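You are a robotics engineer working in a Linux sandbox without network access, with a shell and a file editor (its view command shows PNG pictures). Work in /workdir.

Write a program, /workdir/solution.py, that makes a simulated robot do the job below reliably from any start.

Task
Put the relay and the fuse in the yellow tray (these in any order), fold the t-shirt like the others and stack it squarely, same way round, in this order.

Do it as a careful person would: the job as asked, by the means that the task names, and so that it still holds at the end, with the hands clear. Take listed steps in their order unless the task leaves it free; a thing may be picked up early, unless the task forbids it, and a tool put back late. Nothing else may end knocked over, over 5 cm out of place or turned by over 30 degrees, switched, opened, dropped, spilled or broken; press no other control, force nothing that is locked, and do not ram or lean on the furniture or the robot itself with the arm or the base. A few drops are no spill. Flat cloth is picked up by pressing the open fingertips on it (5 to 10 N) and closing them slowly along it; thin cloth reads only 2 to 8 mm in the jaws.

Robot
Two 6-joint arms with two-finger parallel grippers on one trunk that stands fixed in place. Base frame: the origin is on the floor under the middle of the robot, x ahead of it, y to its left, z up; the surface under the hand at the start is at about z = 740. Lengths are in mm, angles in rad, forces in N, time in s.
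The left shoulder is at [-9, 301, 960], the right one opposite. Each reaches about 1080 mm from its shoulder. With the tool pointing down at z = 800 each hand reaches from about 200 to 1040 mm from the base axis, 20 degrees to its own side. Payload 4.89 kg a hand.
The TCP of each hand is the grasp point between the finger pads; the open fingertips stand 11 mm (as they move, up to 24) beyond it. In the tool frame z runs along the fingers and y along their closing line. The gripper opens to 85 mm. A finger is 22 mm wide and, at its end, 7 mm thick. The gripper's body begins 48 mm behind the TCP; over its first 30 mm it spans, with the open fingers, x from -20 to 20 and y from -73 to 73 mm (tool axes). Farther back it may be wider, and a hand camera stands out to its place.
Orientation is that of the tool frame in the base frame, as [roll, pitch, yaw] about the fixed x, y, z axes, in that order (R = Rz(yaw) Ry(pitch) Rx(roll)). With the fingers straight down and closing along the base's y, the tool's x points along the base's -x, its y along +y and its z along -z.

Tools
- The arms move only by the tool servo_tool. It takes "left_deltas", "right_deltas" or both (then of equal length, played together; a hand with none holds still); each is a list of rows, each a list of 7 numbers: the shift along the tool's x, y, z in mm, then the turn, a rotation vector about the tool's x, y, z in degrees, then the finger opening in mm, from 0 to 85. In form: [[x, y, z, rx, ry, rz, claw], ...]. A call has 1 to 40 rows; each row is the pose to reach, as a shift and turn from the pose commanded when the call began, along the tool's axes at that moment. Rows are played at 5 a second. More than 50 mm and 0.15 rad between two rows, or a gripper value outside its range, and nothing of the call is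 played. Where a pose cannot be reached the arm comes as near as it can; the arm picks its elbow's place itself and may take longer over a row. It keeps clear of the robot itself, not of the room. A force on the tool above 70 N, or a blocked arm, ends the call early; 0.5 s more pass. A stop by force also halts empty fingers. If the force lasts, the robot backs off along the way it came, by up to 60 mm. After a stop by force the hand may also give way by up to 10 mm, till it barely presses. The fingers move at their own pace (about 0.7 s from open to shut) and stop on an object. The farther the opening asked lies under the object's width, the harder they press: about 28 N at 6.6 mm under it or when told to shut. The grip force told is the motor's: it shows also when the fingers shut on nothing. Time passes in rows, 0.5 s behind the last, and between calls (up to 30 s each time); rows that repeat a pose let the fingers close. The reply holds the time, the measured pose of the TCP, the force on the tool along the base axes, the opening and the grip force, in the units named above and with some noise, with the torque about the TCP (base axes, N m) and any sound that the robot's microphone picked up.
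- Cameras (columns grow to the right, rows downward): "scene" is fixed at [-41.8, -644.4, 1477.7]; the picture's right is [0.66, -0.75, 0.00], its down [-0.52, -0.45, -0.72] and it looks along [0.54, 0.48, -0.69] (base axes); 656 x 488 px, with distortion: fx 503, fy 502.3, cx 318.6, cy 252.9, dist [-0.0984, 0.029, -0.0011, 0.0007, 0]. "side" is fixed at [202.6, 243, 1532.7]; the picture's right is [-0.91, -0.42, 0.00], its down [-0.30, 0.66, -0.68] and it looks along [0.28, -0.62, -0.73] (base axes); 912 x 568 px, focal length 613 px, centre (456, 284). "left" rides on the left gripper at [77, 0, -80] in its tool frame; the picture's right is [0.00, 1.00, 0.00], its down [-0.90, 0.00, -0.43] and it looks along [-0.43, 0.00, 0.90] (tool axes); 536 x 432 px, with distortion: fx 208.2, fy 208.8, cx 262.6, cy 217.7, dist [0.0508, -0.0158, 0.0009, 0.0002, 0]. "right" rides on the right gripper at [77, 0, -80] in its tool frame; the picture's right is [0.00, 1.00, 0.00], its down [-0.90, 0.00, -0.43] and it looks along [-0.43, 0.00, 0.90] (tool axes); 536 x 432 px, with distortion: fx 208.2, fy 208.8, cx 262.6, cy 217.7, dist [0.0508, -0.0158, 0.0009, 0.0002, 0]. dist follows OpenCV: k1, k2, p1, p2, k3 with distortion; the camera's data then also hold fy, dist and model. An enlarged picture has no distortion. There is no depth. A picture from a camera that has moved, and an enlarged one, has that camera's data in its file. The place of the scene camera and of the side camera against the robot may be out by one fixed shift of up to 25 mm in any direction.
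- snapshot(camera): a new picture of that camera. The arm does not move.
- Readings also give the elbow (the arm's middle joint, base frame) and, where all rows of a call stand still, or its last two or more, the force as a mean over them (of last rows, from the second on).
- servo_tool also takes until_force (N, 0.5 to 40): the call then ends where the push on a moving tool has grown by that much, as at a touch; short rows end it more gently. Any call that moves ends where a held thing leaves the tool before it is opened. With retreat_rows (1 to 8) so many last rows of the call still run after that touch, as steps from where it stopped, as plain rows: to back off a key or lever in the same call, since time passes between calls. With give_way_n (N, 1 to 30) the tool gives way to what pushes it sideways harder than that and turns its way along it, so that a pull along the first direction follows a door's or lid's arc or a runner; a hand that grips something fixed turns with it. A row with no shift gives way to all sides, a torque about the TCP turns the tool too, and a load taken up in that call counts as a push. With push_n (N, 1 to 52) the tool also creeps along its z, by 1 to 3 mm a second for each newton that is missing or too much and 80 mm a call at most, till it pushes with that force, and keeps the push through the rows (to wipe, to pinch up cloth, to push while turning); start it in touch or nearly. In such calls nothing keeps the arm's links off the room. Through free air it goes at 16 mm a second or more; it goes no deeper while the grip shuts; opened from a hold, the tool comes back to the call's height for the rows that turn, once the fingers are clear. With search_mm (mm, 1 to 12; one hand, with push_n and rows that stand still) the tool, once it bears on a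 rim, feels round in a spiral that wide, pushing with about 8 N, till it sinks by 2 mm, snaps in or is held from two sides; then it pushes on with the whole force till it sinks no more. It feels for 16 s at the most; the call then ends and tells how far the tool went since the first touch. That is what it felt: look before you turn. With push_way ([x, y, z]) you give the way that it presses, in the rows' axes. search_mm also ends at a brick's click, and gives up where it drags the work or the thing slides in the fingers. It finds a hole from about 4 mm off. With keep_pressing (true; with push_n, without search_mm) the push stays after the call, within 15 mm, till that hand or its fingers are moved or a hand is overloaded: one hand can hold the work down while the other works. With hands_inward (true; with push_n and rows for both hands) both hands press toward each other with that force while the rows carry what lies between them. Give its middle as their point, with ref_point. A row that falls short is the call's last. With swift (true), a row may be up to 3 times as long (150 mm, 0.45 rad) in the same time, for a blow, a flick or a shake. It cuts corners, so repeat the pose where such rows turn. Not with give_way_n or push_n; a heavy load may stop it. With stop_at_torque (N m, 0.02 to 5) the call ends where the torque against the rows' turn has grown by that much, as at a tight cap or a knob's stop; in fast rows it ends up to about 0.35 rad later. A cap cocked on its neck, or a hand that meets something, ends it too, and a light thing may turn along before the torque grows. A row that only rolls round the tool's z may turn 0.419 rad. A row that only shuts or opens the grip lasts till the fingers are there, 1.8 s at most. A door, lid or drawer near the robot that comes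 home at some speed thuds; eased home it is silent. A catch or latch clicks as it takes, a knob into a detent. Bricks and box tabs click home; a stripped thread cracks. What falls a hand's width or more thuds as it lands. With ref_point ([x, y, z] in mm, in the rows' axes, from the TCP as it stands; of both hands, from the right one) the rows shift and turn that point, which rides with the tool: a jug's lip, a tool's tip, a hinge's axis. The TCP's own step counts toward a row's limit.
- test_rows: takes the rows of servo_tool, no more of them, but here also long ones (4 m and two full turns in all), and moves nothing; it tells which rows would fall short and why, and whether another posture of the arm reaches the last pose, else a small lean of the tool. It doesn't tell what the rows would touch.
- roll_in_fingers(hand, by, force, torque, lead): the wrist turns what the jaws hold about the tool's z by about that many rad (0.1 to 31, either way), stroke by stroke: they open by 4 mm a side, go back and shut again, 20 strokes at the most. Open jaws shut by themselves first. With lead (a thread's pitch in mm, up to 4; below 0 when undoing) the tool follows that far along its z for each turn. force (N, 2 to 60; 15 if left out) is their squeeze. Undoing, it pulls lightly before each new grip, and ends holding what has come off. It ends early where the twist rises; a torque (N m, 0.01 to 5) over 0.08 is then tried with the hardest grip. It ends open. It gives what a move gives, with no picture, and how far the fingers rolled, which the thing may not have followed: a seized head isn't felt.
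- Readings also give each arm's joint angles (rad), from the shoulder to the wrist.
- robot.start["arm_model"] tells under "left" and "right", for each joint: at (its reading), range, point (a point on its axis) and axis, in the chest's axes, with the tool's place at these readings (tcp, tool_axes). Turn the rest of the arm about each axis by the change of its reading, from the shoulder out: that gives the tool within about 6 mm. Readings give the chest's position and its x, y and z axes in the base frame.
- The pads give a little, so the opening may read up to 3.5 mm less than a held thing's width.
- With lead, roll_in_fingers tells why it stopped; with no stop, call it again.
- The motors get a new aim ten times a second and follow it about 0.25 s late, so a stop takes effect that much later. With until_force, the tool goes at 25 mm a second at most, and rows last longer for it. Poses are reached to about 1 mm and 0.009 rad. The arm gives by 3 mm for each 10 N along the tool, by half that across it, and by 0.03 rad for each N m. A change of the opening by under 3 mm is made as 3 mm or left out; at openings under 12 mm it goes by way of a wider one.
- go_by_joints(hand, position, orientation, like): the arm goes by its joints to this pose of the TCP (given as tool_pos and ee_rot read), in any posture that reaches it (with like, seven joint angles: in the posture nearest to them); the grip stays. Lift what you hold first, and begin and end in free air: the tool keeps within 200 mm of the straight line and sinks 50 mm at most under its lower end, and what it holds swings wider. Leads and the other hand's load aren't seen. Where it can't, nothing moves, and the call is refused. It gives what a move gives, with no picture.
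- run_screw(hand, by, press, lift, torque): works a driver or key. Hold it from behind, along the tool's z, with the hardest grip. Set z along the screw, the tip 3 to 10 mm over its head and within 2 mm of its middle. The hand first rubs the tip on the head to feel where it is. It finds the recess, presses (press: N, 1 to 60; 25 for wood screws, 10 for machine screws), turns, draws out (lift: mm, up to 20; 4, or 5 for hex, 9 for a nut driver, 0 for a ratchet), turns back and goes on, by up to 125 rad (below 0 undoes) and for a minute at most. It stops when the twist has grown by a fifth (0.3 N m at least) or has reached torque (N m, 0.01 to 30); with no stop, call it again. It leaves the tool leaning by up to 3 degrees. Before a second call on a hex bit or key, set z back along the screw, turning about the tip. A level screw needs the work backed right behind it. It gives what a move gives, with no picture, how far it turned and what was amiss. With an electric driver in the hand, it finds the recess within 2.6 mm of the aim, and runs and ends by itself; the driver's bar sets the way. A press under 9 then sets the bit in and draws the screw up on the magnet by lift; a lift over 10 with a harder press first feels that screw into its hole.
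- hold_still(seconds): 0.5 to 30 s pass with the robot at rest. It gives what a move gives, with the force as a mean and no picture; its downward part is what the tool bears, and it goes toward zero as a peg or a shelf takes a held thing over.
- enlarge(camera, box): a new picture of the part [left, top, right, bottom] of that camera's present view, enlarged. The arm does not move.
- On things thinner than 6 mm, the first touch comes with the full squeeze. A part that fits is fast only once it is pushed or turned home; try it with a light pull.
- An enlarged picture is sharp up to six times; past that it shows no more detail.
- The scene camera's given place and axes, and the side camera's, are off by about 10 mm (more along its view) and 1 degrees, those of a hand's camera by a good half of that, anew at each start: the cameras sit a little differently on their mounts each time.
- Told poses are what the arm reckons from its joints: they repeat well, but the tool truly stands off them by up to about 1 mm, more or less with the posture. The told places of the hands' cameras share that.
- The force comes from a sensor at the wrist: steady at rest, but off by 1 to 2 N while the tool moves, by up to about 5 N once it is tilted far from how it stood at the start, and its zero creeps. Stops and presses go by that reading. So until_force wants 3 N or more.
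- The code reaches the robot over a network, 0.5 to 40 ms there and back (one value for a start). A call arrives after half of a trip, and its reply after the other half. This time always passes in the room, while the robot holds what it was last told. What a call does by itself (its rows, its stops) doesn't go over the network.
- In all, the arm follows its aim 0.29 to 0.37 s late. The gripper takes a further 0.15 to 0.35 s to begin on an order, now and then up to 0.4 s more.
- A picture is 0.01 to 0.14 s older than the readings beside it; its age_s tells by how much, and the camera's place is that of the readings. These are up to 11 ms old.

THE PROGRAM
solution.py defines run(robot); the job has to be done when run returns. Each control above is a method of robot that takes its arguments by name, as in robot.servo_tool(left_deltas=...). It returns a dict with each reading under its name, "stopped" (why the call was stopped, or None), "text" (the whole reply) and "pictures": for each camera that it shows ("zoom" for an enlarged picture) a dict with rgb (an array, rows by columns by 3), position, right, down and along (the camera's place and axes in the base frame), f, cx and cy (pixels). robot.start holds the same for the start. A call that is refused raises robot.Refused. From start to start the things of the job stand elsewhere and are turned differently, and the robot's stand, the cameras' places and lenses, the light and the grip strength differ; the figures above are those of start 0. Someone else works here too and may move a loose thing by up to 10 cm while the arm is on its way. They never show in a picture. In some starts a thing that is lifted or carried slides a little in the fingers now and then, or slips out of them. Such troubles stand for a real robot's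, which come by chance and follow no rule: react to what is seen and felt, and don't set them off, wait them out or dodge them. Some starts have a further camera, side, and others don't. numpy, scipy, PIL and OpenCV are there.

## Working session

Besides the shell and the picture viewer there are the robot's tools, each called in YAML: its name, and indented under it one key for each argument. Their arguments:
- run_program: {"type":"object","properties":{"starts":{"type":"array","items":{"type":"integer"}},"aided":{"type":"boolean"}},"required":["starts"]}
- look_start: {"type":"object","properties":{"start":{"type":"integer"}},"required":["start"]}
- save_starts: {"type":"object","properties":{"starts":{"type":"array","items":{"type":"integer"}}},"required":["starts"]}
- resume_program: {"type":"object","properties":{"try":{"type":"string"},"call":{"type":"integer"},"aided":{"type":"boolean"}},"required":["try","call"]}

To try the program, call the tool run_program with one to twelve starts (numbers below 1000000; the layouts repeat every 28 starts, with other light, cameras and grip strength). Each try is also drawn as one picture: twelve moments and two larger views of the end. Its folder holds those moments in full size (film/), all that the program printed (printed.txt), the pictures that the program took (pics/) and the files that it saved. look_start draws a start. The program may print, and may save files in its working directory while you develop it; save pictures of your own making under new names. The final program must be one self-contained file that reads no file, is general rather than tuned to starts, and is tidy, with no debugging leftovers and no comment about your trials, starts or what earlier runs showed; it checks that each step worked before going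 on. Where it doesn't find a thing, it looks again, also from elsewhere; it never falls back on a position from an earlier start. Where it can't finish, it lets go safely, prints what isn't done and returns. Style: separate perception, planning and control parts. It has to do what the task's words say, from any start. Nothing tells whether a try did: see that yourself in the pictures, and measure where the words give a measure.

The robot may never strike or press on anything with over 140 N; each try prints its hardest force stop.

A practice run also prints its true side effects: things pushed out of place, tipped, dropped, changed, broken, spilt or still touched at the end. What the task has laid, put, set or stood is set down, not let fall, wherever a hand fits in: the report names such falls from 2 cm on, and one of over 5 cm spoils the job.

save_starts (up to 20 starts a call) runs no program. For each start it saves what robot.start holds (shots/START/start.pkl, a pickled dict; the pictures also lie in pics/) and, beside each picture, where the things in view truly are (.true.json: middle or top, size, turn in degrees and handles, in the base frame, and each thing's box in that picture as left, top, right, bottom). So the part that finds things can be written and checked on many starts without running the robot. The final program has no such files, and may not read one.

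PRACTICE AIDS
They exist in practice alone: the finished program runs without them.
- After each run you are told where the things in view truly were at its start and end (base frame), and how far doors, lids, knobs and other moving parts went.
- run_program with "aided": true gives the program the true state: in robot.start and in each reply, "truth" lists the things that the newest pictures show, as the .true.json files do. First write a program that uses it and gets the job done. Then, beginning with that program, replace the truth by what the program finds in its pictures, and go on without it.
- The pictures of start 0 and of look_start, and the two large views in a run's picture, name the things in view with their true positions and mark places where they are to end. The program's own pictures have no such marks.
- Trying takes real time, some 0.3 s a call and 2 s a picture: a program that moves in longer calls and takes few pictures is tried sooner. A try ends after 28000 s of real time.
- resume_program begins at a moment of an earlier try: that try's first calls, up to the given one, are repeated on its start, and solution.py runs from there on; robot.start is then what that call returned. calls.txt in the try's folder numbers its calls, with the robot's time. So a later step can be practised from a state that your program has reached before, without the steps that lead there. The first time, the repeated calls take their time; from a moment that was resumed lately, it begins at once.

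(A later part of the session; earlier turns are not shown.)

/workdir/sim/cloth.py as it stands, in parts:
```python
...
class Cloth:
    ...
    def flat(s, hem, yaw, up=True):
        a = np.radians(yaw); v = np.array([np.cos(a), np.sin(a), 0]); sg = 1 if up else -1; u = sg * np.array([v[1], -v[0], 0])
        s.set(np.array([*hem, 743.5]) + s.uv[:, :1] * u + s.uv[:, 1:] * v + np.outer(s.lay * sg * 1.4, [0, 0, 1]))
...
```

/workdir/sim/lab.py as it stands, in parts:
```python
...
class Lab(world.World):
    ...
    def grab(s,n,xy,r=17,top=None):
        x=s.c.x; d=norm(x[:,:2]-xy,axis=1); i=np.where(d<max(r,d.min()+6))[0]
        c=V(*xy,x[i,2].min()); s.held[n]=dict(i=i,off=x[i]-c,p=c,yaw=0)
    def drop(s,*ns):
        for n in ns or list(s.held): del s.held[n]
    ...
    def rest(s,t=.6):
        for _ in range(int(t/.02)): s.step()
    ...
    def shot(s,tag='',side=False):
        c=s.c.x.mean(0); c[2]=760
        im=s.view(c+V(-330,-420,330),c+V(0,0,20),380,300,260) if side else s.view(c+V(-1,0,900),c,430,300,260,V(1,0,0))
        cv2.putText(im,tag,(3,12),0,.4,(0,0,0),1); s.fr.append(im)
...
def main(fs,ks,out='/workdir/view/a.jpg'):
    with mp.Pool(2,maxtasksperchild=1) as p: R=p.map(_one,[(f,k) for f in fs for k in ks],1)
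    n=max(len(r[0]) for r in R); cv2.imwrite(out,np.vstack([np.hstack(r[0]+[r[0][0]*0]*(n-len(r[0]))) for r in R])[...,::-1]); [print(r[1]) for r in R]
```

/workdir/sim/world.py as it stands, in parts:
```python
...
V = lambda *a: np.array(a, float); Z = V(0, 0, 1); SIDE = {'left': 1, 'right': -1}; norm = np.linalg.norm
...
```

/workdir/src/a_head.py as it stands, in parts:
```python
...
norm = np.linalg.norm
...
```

View /workdir/view/a.png

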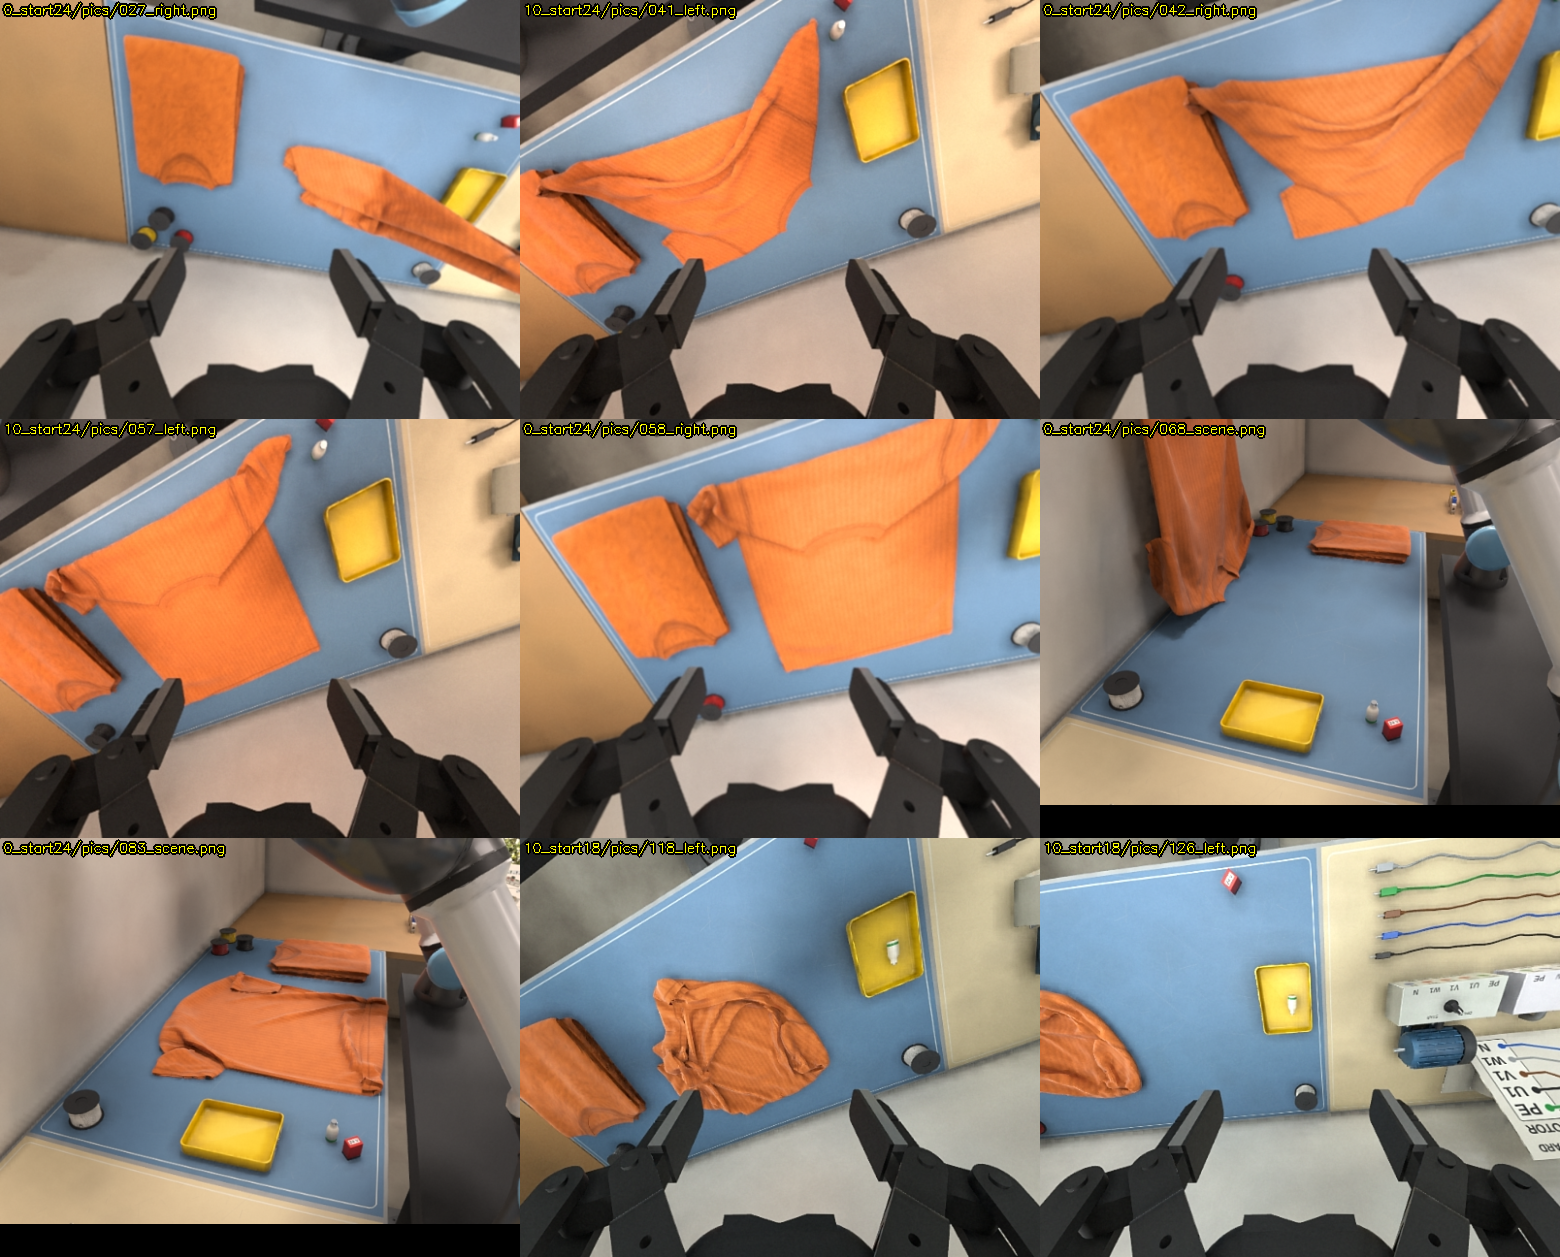

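```bash
cd /workdir/sim; head -12 ../runs/010_start24/log.txt | cut -c1-170; sed -n 129,186p cloth.py | cut -c1-260; cat > tx.py <<'E'
from lab import *
import sys
Y=-200
def arc(p,q,h,z1=752):
    return [(*(p+(q-p)*(1-np.cos(a))/2),744+h*np.sin(a)+(z1-744)*a/np.pi) for a in np.linspace(0,np.pi,9)[1:]]
def carry(s,p,q,k=.7): s.grab('r',p); s.go(260,r=arc(p,q,k*norm(p-q)/2)); s.drop(); s.rest(.3)
def outer(s,a0,a1,g,x0):
    x=s.c.x; m=(x[:,0]>x0+a0)&(x[:,0]<x0+a1); return x[m][np.argmax(g*x[m,1]),:2]
def shoulders(s,b=132,a=38):
    s.c.flat((210,Y),0,True); s.rest(.2); s.grab('l',V(870-a,Y+b)); s.grab('r',V(870-a,Y-b))
    go=lambda sp,W: s.go(sp,l=[(x,Y+b,z) for x,z in W],r=[(x,Y-b,z) for x,z in W])
    go(450,[(800,1100),(840,1420)]); s.rest(.6); s.shot('',1); go(380,[(720,1290),(280,800),(215,756)]); s.drop(); s.rest(.4); s.shot(); return 215-a
def hem(s,c=25,x1=1060):
    s.c.flat((420,Y),0,True); s.rest(.2); b=222; s.grab('l',V(420+c,Y+b)); s.grab('r',V(420+c,Y-b))
    go=lambda sp,W: s.go(sp,l=[(x,Y+b,z) for x,z in W],r=[(x,Y-b,z) for x,z in W])
    go(450,[(470,1100),(270,1400)]); s.rest(.6); s.shot('',1); go(380,[(400,1270),(800,830),(870,756)]); s.drop(); s.rest(.4); s.shot(); return 870+c-660
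def flaps(s,x0,parts):
    for g in (1,-1):
        for a0,a1,f in parts:
            x=s.c.x; 
            if a1>600: m=x[:,0]>x0+a0; p=x[m][np.argmax(g*x[m,1]+x[m,0]),:2]-V(20,g*15)
            else: p=outer(s,a0,a1,g,x0)-V(0,g*15)
            if g*(p[1]-Y)>f+5: carry(s,p,V(p[0],Y+g*2*f-(p[1]-Y)))
    s.shot()
def cross(s,x0,b=118,a=38):
    s.grab('l',V(x0+a,Y+b)); s.grab('r',V(x0+a,Y-b)); R=372-a; F=x0+60
    go=lambda sp,W: s.go(sp,l=[(x,Y+b,z) for x,z in W],r=[(x,Y-b,z) for x,z in W])
    go(260,[(x0+a+30,850),(F,744+R)]); s.shot('',1); go(260,[(F+R*np.sin(t),760+(R-16)*np.cos(t)*(1-.2*np.sin(2*t))) for t in np.linspace(0,np.pi/2,8)[1:]]); s.drop(); s.rest(.4); s.pile=[F+186,Y,0]
def A(s): x0=shoulders(s); flaps(s,x0,[(560,700,130)]); cross(s,x0)
def B(s): x0=shoulders(s); flaps(s,x0,[(200,380,138),(560,700,130)]); cross(s,x0)
def H(s): x0=hem(s); flaps(s,x0,[(0,330,140),(560,700,130)]); cross(s,x0)
if __name__=='__main__': main([globals()[n] for n in sys.argv[1].split(',')],[dict(Lg=L,h=20.) for L in eval(sys.argv[2])])
E
time python3 tx.py A,B,H [12,20]
```

```text
     [[586, -269, 795], [508, -314, 741], [562, -273, 741], [622, -401, 741]] [ 594. -319.  744.] top 873.0 open 0.13
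     [[586, -269, 795], [508, -314, 741], [562, -273, 741], [622, -401, 741]] [ 594. -319.  744.] top 872.0 open 0.13
[t=4.5 real=26] down: L [470, 115, 1150] F[-0.1, 0.0, 0.2] g85.1 R [624, -251, 850] F[0.0, -0.4, 1.2] g59.9
[t=8.7 real=123] pinched: L [470, 115, 1150] F[0.1, 0.1, 0.0] g85.1 R [624, -252, 858] F[0.2, -0.7, 0.7] g3.6
[t=11.8 real=210] hung: L [389, -16, 1060] F[1.8, 0.1, -1.8] g85.1 R [600, -186, 1691] F[2.3, 0.2, -2.7] g3.6
     [[629, -190, 1509], [608, -273, 1263], [573, -130, 1059], [701, -180, 1306]] [ 639. -161. 1173.] top 1696.0 open 0.08
     [[629, -185, 1508], [632, -275, 1265], [566, -164, 1057], [700, -171, 1306]] [ 634. -152. 1172.] top 1696.0 open 0.07
     [[627, -187, 1508], [613, -266, 1261], [565, -138, 1058], [696, -189, 1305]] [ 636. -156. 1172.] top 1696.0 open 0.07
     [[628, -188, 1509], [617, -274, 1263], [580, -158, 1056], [698, -183, 1305]] [ 639. -161. 1172.] top 1696.0 open 0.07
[t=21.9 real=341] caught: L [570, -151, 1074] F[3.1, -0.2, -2.5] g3.6 R [600, -186, 1690] F[2.7, 0.6, -3.1] g3.6
[t=31.2 real=520] hung: L [531, -305, 1562] F[4.1, -1.0, -4.0] g3.6 R [450, -495, 1300] F[0.2, -0.4, 0.8] g85.1
     [[471, -393, 837], [518, -248, 1069], [529, -303, 1552], [612, -372, 933]] [ 535. -259. 1260.] top 1587.0 open 0.08
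def pattern(h=25., w=230., length=600., shoulder=570., pit=385., tip=None, low=None, neck=85., drop=(75., 20.)):
    """two panels sewn along sides, sleeves and shoulders; returns uv, layer(+1 front,-1 back,0 seam), tris, tri layer"""
    nu = 2 * round(w / h); n1 = round(pit / h); n2 = round((shoulder - pit) / h); ns = max(2, round((tip[0] - w) / h * 1.1))
    ids = {}; uv = []; lay = []; tris = []; tl = []; quads = []
    us = np.linspace(-w, w, nu + 1); neck = abs(us[np.argmin(abs(us - neck))])
    for L in (1, -1):
        def vid(i, j):
            a = abs(i - nu // 2) - nu // 2; sg = np.sign(i - nu // 2); t = (j - n1) / n2
            if a <= 0:
                u = us[i]; top = length - (abs(u) - neck) / (w - neck) * (length - shoulder) if abs(u) >= neck else length - drop[L < 0] * np.sqrt(1 - (u / neck) ** 2) ** 1.3
                p = (u, j / n1 * pit if j <= n1 else pit + t * (top - pit)); seam = (a == 0 and j <= n1) or (j == n1 + n2 and abs(u) >= neck - 1e-6)
            else:
                q = (1 - a / ns) * np.array([w, pit + t * (shoulder - pit)]) + a / ns * ((1 - t) * np.array(low) + t * np.array(tip)); p = (sg * q[0], q[1]); seam = j in (n1, n1 + n2)
            k = (i, j, 0 if seam else L)
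            if k not in ids: ids[k] = len(uv); uv.append(p); lay.append(k[2])
            return ids[k]
        for i in range(-ns, nu + ns):
            for j in range(0 if 0 <= i < nu else n1, n1 + n2):
                a, b, c, d = vid(i, j), vid(i + 1, j), vid(i + 1, j + 1), vid(i, j + 1); quads.append((a, b, c, d))
                tt = [(a, b, c), (a, c, d)] if (i + j) % 2 else [(a, b, d), (b, c, d)]
                if any(all(lay[x] == 0 for x in t) for t in tt): tt = [(a, b, d), (b, c, d)] if (i + j) % 2 else [(a, b, c), (a, c, d)]
                tris += tt; tl += [L, L]
    return np.array(uv), np.array(lay), np.array(tris), np.array(tl), np.array(quads)
class Cloth:
    def __init__(s, Lg=22., shear=.05, comp=.1, mu_c=.5, drag=.7, tau=.0015, h=25., pat=None):
        s.pat = pat or PATTERN
        s.uv, s.lay, s.tri, s.tl, quads = pattern(h, **s.pat); n = s.n = len(s.uv); uv = s.uv
        side = {tuple(sorted((q[i], q[(i + 1) % 4]))) for q in quads for i in range(4)}
        em = {}
        for t, L in zip(s.tri, s.tl):
            for i in range(3): em.setdefault(tuple(sorted((t[i], t[(i + 1) % 3]))), []).append((t[(i + 2) % 3], L))
        ed = list(em); np.random.RandomState(0).shuffle(ed); e = np.array(ed); st = np.array([k in side for k in ed])
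        E[:len(e)] = e; EL[:len(e), 0] = np.linalg.norm(uv[e[:, 0]] - uv[e[:, 1]], axis=1); EL[:len(e), 1] = np.where(st, .5, .5 * shear); EL[:len(e), 2] = np.where(st, .5 * comp, .5 * min(comp, shear))
        cr = lambda a, b: abs(a[0] * b[1] - a[1] * b[0]); cot = lambda a, b: a @ b / cr(a, b)
        area = sum(cr(uv[t[1]] - uv[t[0]], uv[t[2]] - uv[t[0]]) / 2 for t in s.tri); nb = 0
        for (a, b) in ed:
            o = em[a, b]
            if len(o) != 2 or o[0][1] != o[1][1]: continue
            c, d = o[0][0], o[1][0]; e0 = uv[b] - uv[a]; e1, e2, e3, e4 = uv[c] - uv[a], uv[d] - uv[a], uv[c] - uv[b], uv[d] - uv[b]
            c1, c2, c3, c4 = cot(e0, e1), cot(e0, e2), cot(-e0, e3), cot(-e0, e4); A = (cr(e0, e1) + cr(e0, e2)) / 2
            BI[nb] = a, b, c, d; BK[nb] = np.array([c3 + c4, c1 + c2, -c1 - c3, -c2 - c4]) * np.sqrt(9810 * Lg ** 3 / (area / n) / A); BK[nb] *= min(1, 290 / np.linalg.norm(BK[nb])); nb += 1
        T[:len(s.tri)] = s.tri; N[:] = 0; N[NV], N[NE], N[NB], N[NT] = n, len(e), nb, len(s.tri); HEAD[:] = -1; CELL[:] = 0; NEAR[:] = 0
        F[MUC], F[DRAG], F[TAU] = mu_c, drag, tau; U[:] = 0; P[:] = 0
        near = lambda p, L=None: int(np.argmin(np.linalg.norm(uv - p, axis=1) + (0 if L is None else 1e3 * (s.lay != L))))
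        w, tip = s.pat['w'], s.pat['tip']; s.near = near
        s.corners = [near((-w, 0)), near((w, 0)), near((-tip[0], tip[1])), near(tip)]; s.neck = near((0, 2000), -1); s.neck = near((0, s.pat['length']), -1)
    @property
    def x(s): return P[:s.n, :3] + ORIGIN
    def set(s, x): P[:s.n, :3] = x - ORIGIN; U[:] = 0
    def flat(s, hem, yaw, up=True):
        a = np.radians(yaw); v = np.array([np.cos(a), np.sin(a), 0]); sg = 1 if up else -1; u = sg * np.array([v[1], -v[0], 0])
        s.set(np.array([*hem, 743.5]) + s.uv[:, :1] * u + s.uv[:, 1:] * v + np.outer(s.lay * sg * 1.4, [0, 0, 1]))
def box(k, cen, size, yaw, rad, mu):
    a = np.radians(yaw); BX[k] = 0; BX[k, 0, :3] = np.array(cen) - ORIGIN; BX[k, 1, :2] = np.cos(a), np.sin(a); BX[k, 2, :2] = -np.sin(a), np.cos(a)
    BX[k, 3, :3] = np.array(size) / 2 - rad; BX[k, 4, :2] = rad + 1.3, mu; N[NBX] = max(N[NBX], k + 1)
RV = J.array('RV', 'v', 12000); RA = J.array('RA', 'v', 12000); RB = J.array('RB', 'v', 12000); RT = J.array('RT', 'i', 20000, 3); RN = J.array('RN', 'i', 4)
ZB = J.array('ZB', 'f', 600000); IA = J.array('IA', 'v', 600000); IB = J.array('IB', 'v', 600000)
@J.kernelmultiprocessing.pool.RemoteTraceback: 
"""
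Traceback (most recent call last):
  File "/workdir/sim/lab.py", line 49, in _one
    f,k=a; s=Lab(**k); f(s); s.rest(); v=s.verdict(); s.shot(f.__name__); s.shot(str(v['edges']),True); return s.fr,f"{f.__name__} {k} {[(a,v[a]) for a in ('edges','top','fill','front','neck')]}"
                       ~^^^
  File "/workdir/sim/tx.py", line 31, in H
    def H(s): x0=hem(s); flaps(s,x0,[(0,330,140),(560,700,130)]); cross(s,x0)
                         ~~~~~^^^^^^^^^^^^^^^^^^^^^^^^^^^^^^^^^^
  File "/workdir/sim/tx.py", line 22, in flaps
    else: p=outer(s,a0,a1,g,x0)-V(0,g*15)
            ~~~~~^^^^^^^^^^^^^^
  File "/workdir/sim/tx.py", line 8, in outer
    x=s.c.x; m=(x[:,0]>x0+a0)&(x[:,0]<x0+a1); return x[m][np.argmax(g*x[m,1]),:2]
                                                          ~~~~~~~~~^^^^^^^^^^
ValueError: attempt to get argmax of an empty sequence
"""

The above exception was the direct cause of the following exception:

Traceback (most recent call last):
  File "/workdir/sim/tx.py", line 32, in <module>
    if __name__=='__main__': main([globals()[n] for n in sys.argv[1].split(',')],[dict(Lg=L,h=20.) for L in eval(sys.argv[2])])
                             ~~~~^^^^^^^^^^^^^^^^^^^^^^^^^^^^^^^^^^^^^^^^^^^^^^^^^^^^^^^^^^^^^^^^^^^^^^^^^^^^^^^^^^^^^^^^^^^^^^
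  File "/workdir/sim/lab.py", line 51, in main
    with mp.Pool(2,maxtasksperchild=1) as p: R=p.map(_one,[(f,k) for f in fs for k in ks],1)
                                               ~~~~~^^^^^^^^^^^^^^^^^^^^^^^^^^^^^^^^^^^^^^^^
ValueError: attempt to get argmax of an empty sequence

real	0m32.066s
user	0m50.962s
sys	0m0.519s
```

View /workdir/view/a.jpg

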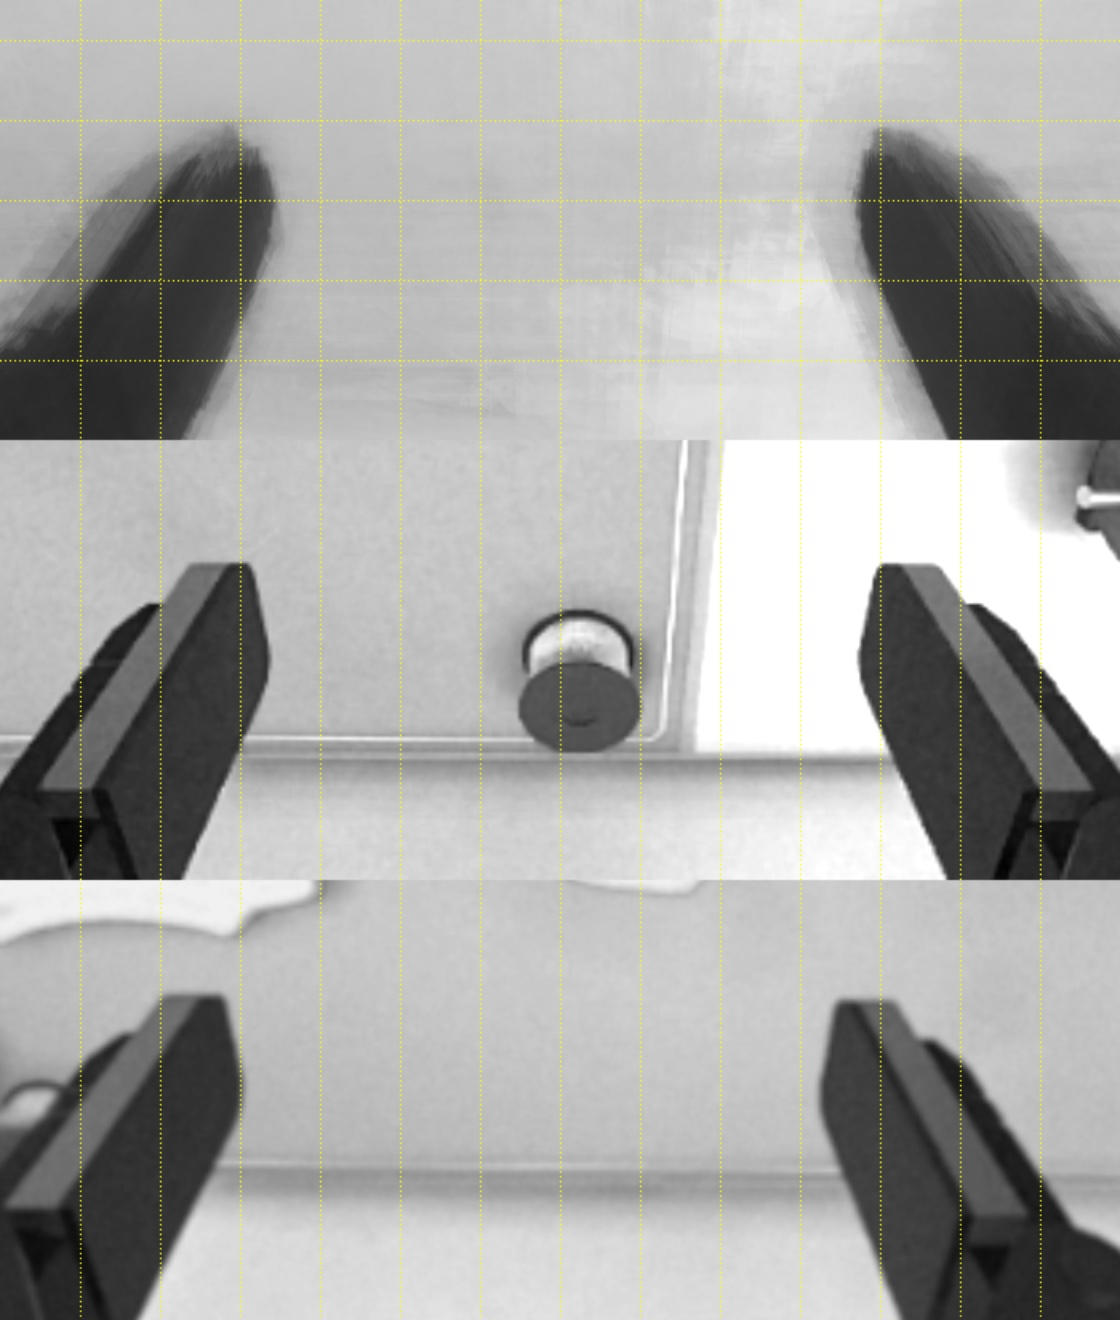

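```bash
cd /workdir; ls; wc -l src/* sim/*.py dev/*.py; ls runs
```

```text
dev
pics
runs
shots
sim
solution.py
src
start0
view
    55 src/a_head.py
   235 src/b_see.py
   156 src/c_kin.py
    42 src/d_plan.py
   111 src/e_ctl.py
   194 src/f_job.py
   179 src/x5.py
   201 src/x6.py
    34 src/y1.py
   200 sim/cloth.py
   221 sim/jit.py
    52 sim/lab.py
    11 sim/mkheap.py
     9 sim/mkheap2.py
    12 sim/mklay.py
    27 sim/run.py
    25 sim/t0.py
    16 sim/t1.py
    28 sim/tf.py
    22 sim/tr.py
    32 sim/tx.py
   262 sim/world.py
    16 dev/col.py
    14 dev/e1.py
    15 dev/e2.py
    47 dev/e3.py
    33 dev/e4.py
    12 dev/fing.py
     9 dev/lib.py
    71 dev/lib0.py
    96 dev/lib1.py
    23 dev/mock0.py
    20 dev/mont.py
    24 dev/ortho.py
     9 dev/ov.py
    18 dev/t_parts.py
    18 dev/t_see.py
  2549 total
003_start7
004_start0
004_start10
004_start11
004_start12
004_start13
004_start15
004_start17
004_start2
004_start20
004_start3
004_start5
004_start8
005_start18
005_start20
005_start22
005_start24
005_start6
005_start7
006_start18
006_start20
006_start22
006_start24
006_start6
006_start7
007_start20
007_start22
007_start6
008_start6
009_start20
010_start16
010_start18
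010_start22
010_start23
010_start24
010_start6
011_start0
011_start1
011_start10
011_start11
011_start2
011_start3
011_start4
011_start5
011_start6
011_start7
011_start8
011_start9
012_start12
012_start13
012_start14
012_start15
012_start16
012_start17
012_start18
012_start19
012_start20
012_start21
012_start22
012_start23
```

```bash
cd /workdir; cat src/a_head.py src/b_see.py
```

```text
"""Puts the relay and the fuse in the tray, then folds the T-shirt and stacks it on the pile."""
import itertools
from collections import namedtuple
from contextlib import suppress

import cv2
import numpy as np
from scipy import ndimage
from scipy.optimize import minimize
from scipy.spatial.transform import Rotation

# Lengths are in mm, angles in degrees, forces in N, all in the base frame.
TABLE = 740.0
PILE_TOP = TABLE + 39
PACKET = (372.0, 286.0)
HANDS = ('left', 'right')
SIDE = {'left': 1, 'right': -1}
OTHER = {'left': 'right', 'right': 'left'}
UP = np.array([0.0, 0.0, 1.0])
norm = np.linalg.norm


class Trouble(Exception):
    """A step did not work out."""


def vec(*values):
    return np.array(values, float)


def unit(v):
    return v / np.maximum(norm(v, axis=-1, keepdims=True), 1e-9)


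def way(angle):
    """Level unit vector at an angle from the x axis."""
    return vec(np.cos(np.radians(angle)), np.sin(np.radians(angle)))


def angle_of(v):
    return np.degrees(np.arctan2(v[..., 1], v[..., 0]))


def wrap(angle, period=360.0):
    return (angle + period / 2) % period - period / 2


def across(v):
    """A level vector turned a quarter turn to the left."""
    return vec(-v[1], v[0])


def at(xy, z):
    return vec(xy[0], xy[1], z)



# ======================================================================================
# Perception: pictures and things
# ======================================================================================
UNKNOWN, MAT, CLOTH, YELLOW, RED, PALE = range(6)
MAT_COLOUR = vec(110, 145, 185)
# Outline of an open fingertip in its hand's camera (across and down, per unit of depth), and its depth.
FINGER = np.array([[0.496, 0.251], [0.46, 0.203], [0.39, 0.203], [0.363, 0.316], [0.37, 0.357], [0.415, 0.459]])
FINGER_DEPTH = 112.0


def sample(image, u, v, mode=cv2.INTER_LINEAR):
    """The image at the given columns and rows, in an array of any shape."""
    flat = np.zeros((2, -(-u.size // 1024) * 1024), np.float32)
    flat[:, :u.size] = u.ravel(), v.ravel()
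    values = cv2.remap(image, flat[0].reshape(-1, 1024), flat[1].reshape(-1, 1024), mode)
    return values.reshape(flat.shape[1], -1)[:u.size].reshape(u.shape + image.shape[2:])


def along_outline(corners, step, closed=True):
    """Evenly spaced points on a polygon, with the normals that point to the right of its course."""
    points, normals = [], []
    for a, b in zip(corners, np.roll(corners, -1, 0) if closed else corners[1:]):
        count = max(1, int(round(norm(b - a) / step)))
        points.append(a + np.outer((np.arange(count) + 0.5) / count, b - a))
        normals.append(np.tile(-across(unit(b - a)), (count, 1)))
    return np.vstack(points), np.vstack(normals)


def polish(cost, guess, steps):
    """The nearest minimum of a cost."""
    simplex = guess + np.vstack([0 * steps, np.diag(steps)])
    return minimize(cost, guess, method='Nelder-Mead', options=dict(initial_simplex=simplex, xatol=0.2, fatol=1e-3)).x


def disc(radius):
    return cv2.getStructuringElement(cv2.MORPH_ELLIPSE, (2 * int(radius) + 1,) * 2)


def grown(mask, radius):
    return (cv2.dilate if radius > 0 else cv2.erode)(mask.astype(np.uint8), disc(abs(radius))) > 0


def blobs(mask, least):
    """The connected parts of a mask that have at least so many pixels, largest first."""
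    count, labels, stats, _ = cv2.connectedComponentsWithStats(mask.astype(np.uint8))
    order = sorted(range(1, count), key=lambda i: -stats[i, cv2.CC_STAT_AREA])
    return [labels == i for i in order if stats[i, cv2.CC_STAT_AREA] >= least]


class View:
    """One picture: where its pixels look and what kind of surface each shows."""

    def __init__(self, picture, mount=(0.0, 0.0, 0.0, 0.0)):
        self.axes = np.array([picture[k] for k in ('right', 'down', 'along')], float)
        self.position = vec(*picture['position']) + vec(*mount[:3]) @ self.axes
        self.axes = Rotation.from_rotvec([0, 0, -mount[3]]).as_matrix() @ self.axes
        self.lens = np.array([[picture['f'], 0, picture['cx']],
                              [0, picture.get('fy', picture['f']), picture['cy']], [0, 0, 1]])
        self.dist = vec(*picture.get('dist', np.zeros(5)))
        rgb = cv2.GaussianBlur(np.asarray(picture['rgb'], np.float32), (0, 0), 0.6)
        blue = (rgb[..., 2] > 1.15 * rgb[..., 0]) & (rgb[..., 2] > 70)
        self.rgb = rgb * (MAT_COLOUR / np.median(rgb[blue], 0) if blue.mean() > 0.03 else np.ones(3)).astype('f4')
        hue, sat, self.value = cv2.split(cv2.cvtColor(self.rgb / 255, cv2.COLOR_RGB2HSV))
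        hue, lit = (hue + 90) % 360 - 90, self.value > 0.2
        self.kind = np.select([(hue > 190) & (hue < 235) & (sat > 0.24) & (self.value > 0.3),
                               (hue > 9) & (hue < 29) & (sat > 0.42) & lit,
                               (hue > 40) & (hue < 70) & (sat > np.where(self.value > 0.95, 0.36, 0.5)) & lit,
                               (hue > -30) & (hue < 5) & (sat > 0.38) & lit,
                               (sat <= 0.24) & (self.value > 0.55)], [MAT, CLOTH, YELLOW, RED, PALE]).astype(np.uint8)

    def pixels(self, x, y):
        k1, k2, p1, p2, k3 = self.dist.tolist()
        r2 = np.minimum(x * x + y * y, 4.0)
        bulge = 1 + r2 * (k1 + r2 * (k2 + r2 * k3))
        return ((x * bulge + 2 * p1 * x * y + p2 * (r2 + 2 * x * x)) * self.lens[0, 0] + self.lens[0, 2],
                (y * bulge + 2 * p2 * x * y + p1 * (r2 + 2 * y * y)) * self.lens[1, 1] + self.lens[1, 2])

    def project(self, xy, z):
        local = (xy - self.position[:2]) @ self.axes[:, :2].T + np.multiply.outer(z - self.position[2], self.axes[:, 2])
        depth = np.maximum(local[..., 2], 1e-3)
        return self.pixels(np.clip(local[..., 0] / depth, -9, 9), np.clip(local[..., 1] / depth, -9, 9))

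    def kinds(self, xy, z):
        return sample(self.kind, *self.project(xy, z), cv2.INTER_NEAREST)

    def rays(self, mask):
        pixels = np.argwhere(mask)[:, None, ::-1].astype(np.float64)
        flat = cv2.undistortPoints(np.ascontiguousarray(pixels), self.lens, self.dist)[:, 0]
        return np.c_[flat, np.ones(len(flat))] @ self.axes

    def on_level(self, mask, z):
        """Where the marked pixels meet a level plane."""
        rays = self.rays(mask)
        return self.position[:2] + rays[:, :2] * (z - self.position[2]) / np.minimum(rays[:, 2:], -0.05)

    def mount_error(self):
        """Shift and roll of a hand's camera, from where its open fingertips show; None if unclear."""
        steps = np.arange(-0.11, 0.11, 0.002)
        shifts = np.stack(np.meshgrid(steps, steps), -1).reshape(-1, 1, 2)
        found = []
        for side in (-1, 1):
            points, normals = (a * (side, 1) for a in along_outline(FINGER, 0.012, closed=False))
            dark, light = (sample(self.value, *self.pixels(*np.moveaxis(points + shifts + s * normals, -1, 0)))
                           for s in (0.008, -0.008))
            score = np.tanh((light - dark) / 0.2).mean(1) - 0.5 * dark.mean(1)
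            if score.max() < 0.45:
                return None
            found.append(shifts[score > score.max() - 0.02].mean((0, 1)))
        middle, spread = (found[0] + found[1]) / 2, (found[1] - found[0]) / 0.8
        shift = FINGER_DEPTH * vec(-middle[0] - 0.28 * spread[1], 0.28 * spread[0] - middle[1], spread[0])
        return np.r_[shift, -spread[1]]


class Patch(namedtuple('Patch', 'centre angle length width')):
    """A rectangle on the table; its length runs along its angle."""

    def local(self, xy):
        return (xy - self.centre) @ np.array([way(self.angle), way(self.angle + 90)]).T

    def point(self, ahead, left):
        return self.centre + ahead * way(self.angle) + left * way(self.angle + 90)

    def outside(self, xy):
        """How far points lie outside of it; negative inside."""
        return (abs(self.local(xy)) - vec(self.length, self.width) / 2).max(-1)

    def nearest(self, xy, margin):
        """The nearest point that lies inside by a margin."""
        half = vec(self.length, self.width) / 2 - margin
        return self.point(*np.clip(self.local(xy), -half, half))

    def corners(self):
        return np.array([self.point(a * self.length / 2, b * self.width / 2)
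                         for a, b in ((1, -1), (1, 1), (-1, 1), (-1, -1))])

    @staticmethod
    def around(points):
        centre, (a, b), angle = cv2.minAreaRect(points.astype(np.float32))
        return Patch(vec(*centre), wrap(angle + 90 * (b > a), 180), max(a, b), min(a, b))


class Chart:
    """A level grid over a part of the table."""

    def __init__(self, low, high, step):
        self.low, self.step = vec(*low), step
        self.xy = np.stack(np.meshgrid(*(np.arange(a, b, step) for a, b in zip(low, high)), indexing='ij'), -1)

    def read(self, image, xy, mode=cv2.INTER_NEAREST):
        cells = (xy - self.low) / self.step
        return sample(image, cells[..., 1], cells[..., 0], mode)

    def outline(self, mask):
        """The outer border of a mask, counter-clockwise."""
        found = cv2.findContours(mask.astype(np.uint8), cv2.RETR_EXTERNAL, cv2.CHAIN_APPROX_NONE)[0]
        return self.low + self.step * max(found, key=len)[:, 0, ::-1]


def find_mat(views):
    """The blue mat, whose edges run along the base's axes."""
    chart = Chart((0, -1700), (1600, 1100), 5.0)
    parts = blobs(grown(grown(np.any([v.kinds(chart.xy, TABLE) == MAT for v in views], 0), -2), 5), 6000)
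    if not parts:
        return None
    rows, columns = (np.flatnonzero(n > 0.25 * n.max())[[0, -1]] for n in (parts[0].sum(1), parts[0].sum(0)))
    low, high = chart.xy[rows[0] + 3, columns[0] + 3], chart.xy[rows[1] - 3, columns[1] - 3]
    return Patch((low + high) / 2, 0.0, *(high - low))


def find_tray(views, mat):
    """The tray's rim, from the view that shows it best."""
    found = []
    for view in views:
        for part in blobs(view.kind == YELLOW, 300)[:3]:
            rim = Patch.around(view.on_level(part, TABLE + 27))
            cut = part[[0, -1]].any() or part[:, [0, -1]].any()
            if not cut and mat.outside(rim.centre) < 120 and 145 < rim.length < 215 and 110 < rim.width < 175:
                found.append((norm(view.position[:2] - rim.centre), rim))
    return min(found, key=lambda f: f[0])[1] if found else None


def find_parts(view, name, mat):
    """All that may be the relay or the fuse, as (flaw, outline), best first."""
    kind, ground = view.kind, np.isin(view.kind, (MAT, YELLOW))
    redness = (view.rgb[..., 0] - view.rgb[..., 1]) / (view.rgb.sum(-1) + 30)
    enclosed = grown(grown(ground, 22), -23)
    seeds = [kind == RED, np.isin(kind, (RED, CLOTH))] if name == 'relay' else [grown(grown((kind == PALE) & enclosed, -1), 1)]
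    seeds.append(grown(grown(~ground & enclosed, -2), 2))
    found = []
    for part in (p for mask in seeds for p in blobs(grown(grown(mask, 2), -2), 14)[:40]):
        if part.sum() > 9000 or part[[0, -1]].any() or part[:, [0, -1]].any():
            continue
        hull = cv2.convexHull(np.ascontiguousarray(np.argwhere(part)[:, ::-1]).astype(np.int32))
        part = cv2.fillConvexPoly(np.zeros(kind.shape, np.uint8), hull, 1) > 0
        points = view.on_level(part, TABLE + (19 if name == 'relay' else 23))
        box = Patch.around(points)._replace(centre=points.mean(0))
        if mat.outside(box.centre) > 60 or not (13 < box.width < 55 and box.length < 95):
            continue
        near = grown(part, 2 + 0.12 * np.sqrt(part.sum()))
        ring = near & ~grown(part, 1)
        grey = (kind == UNKNOWN) & (view.value < 0.38) & (abs(redness) < 0.03)
        red = (redness[part] > 0.08).mean()
        flaw = 3 * grey[near].mean() + 0.5 * (1 - ground[ring].mean()) + (kind[ring] == CLOTH).mean()
        if name == 'relay':
            flaw += abs(box.width - 30) / 25 + 4 * max(0, 0.4 - red) + 0.5 * ((kind[part] == PALE).mean() < 0.02)
        else:
            flaw += abs(box.width - 23) / 20 + 4 * red + 2 * max(0, 0.5 - (kind[part] == PALE).mean())
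            flaw += 6 * np.isin(kind[grown(part, 2)], (RED, CLOTH)).mean()
        if flaw < 0.75:
            found.append((flaw + norm(box.centre - view.position[:2]) / 2000, box))
    return sorted(found, key=lambda f: f[0])


def find_pile(views, mat):
    """The folded shirts: the rectangle that has cloth inside and mat around it."""
    chart = Chart(mat.centre - vec(mat.length, mat.width) / 2 - 60, mat.centre + vec(mat.length, mat.width) / 2 + 60, 3.0)
    kinds = [v.kinds(chart.xy, PILE_TOP) for v in views]
    bare = np.any([k == MAT for k in kinds], 0)
    cloth = np.any([k == CLOTH for k in kinds], 0) & ~bare & (mat.outside(chart.xy) < 20)
    depth = ndimage.distance_transform_edt(cloth) * chart.step
    if depth.max() < 0.4 * PACKET[1]:
        return None
    field = cv2.GaussianBlur(cloth.astype('f4') - bare, (0, 0), 2.0)

    def misfit(p):
        points, normals = along_outline(Patch(p[:2], p[2], *PACKET).corners(), 12.0)
        return (chart.read(field, points + 7 * normals, cv2.INTER_LINEAR)
                - chart.read(field, points - 7 * normals, cv2.INTER_LINEAR)).mean()

    seeds = chart.xy[depth > 0.85 * depth.max()]
    tries = [np.r_[xy, a] for xy in seeds[::len(seeds) // 25 + 1] for a in range(-90, 90, 10)]
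    best = min((polish(misfit, p, vec(10, 10, 3)) for p in sorted(tries, key=misfit)[:4]), key=misfit)
    return Patch(best[:2], best[2], *PACKET) if misfit(best) < -0.8 else None
```

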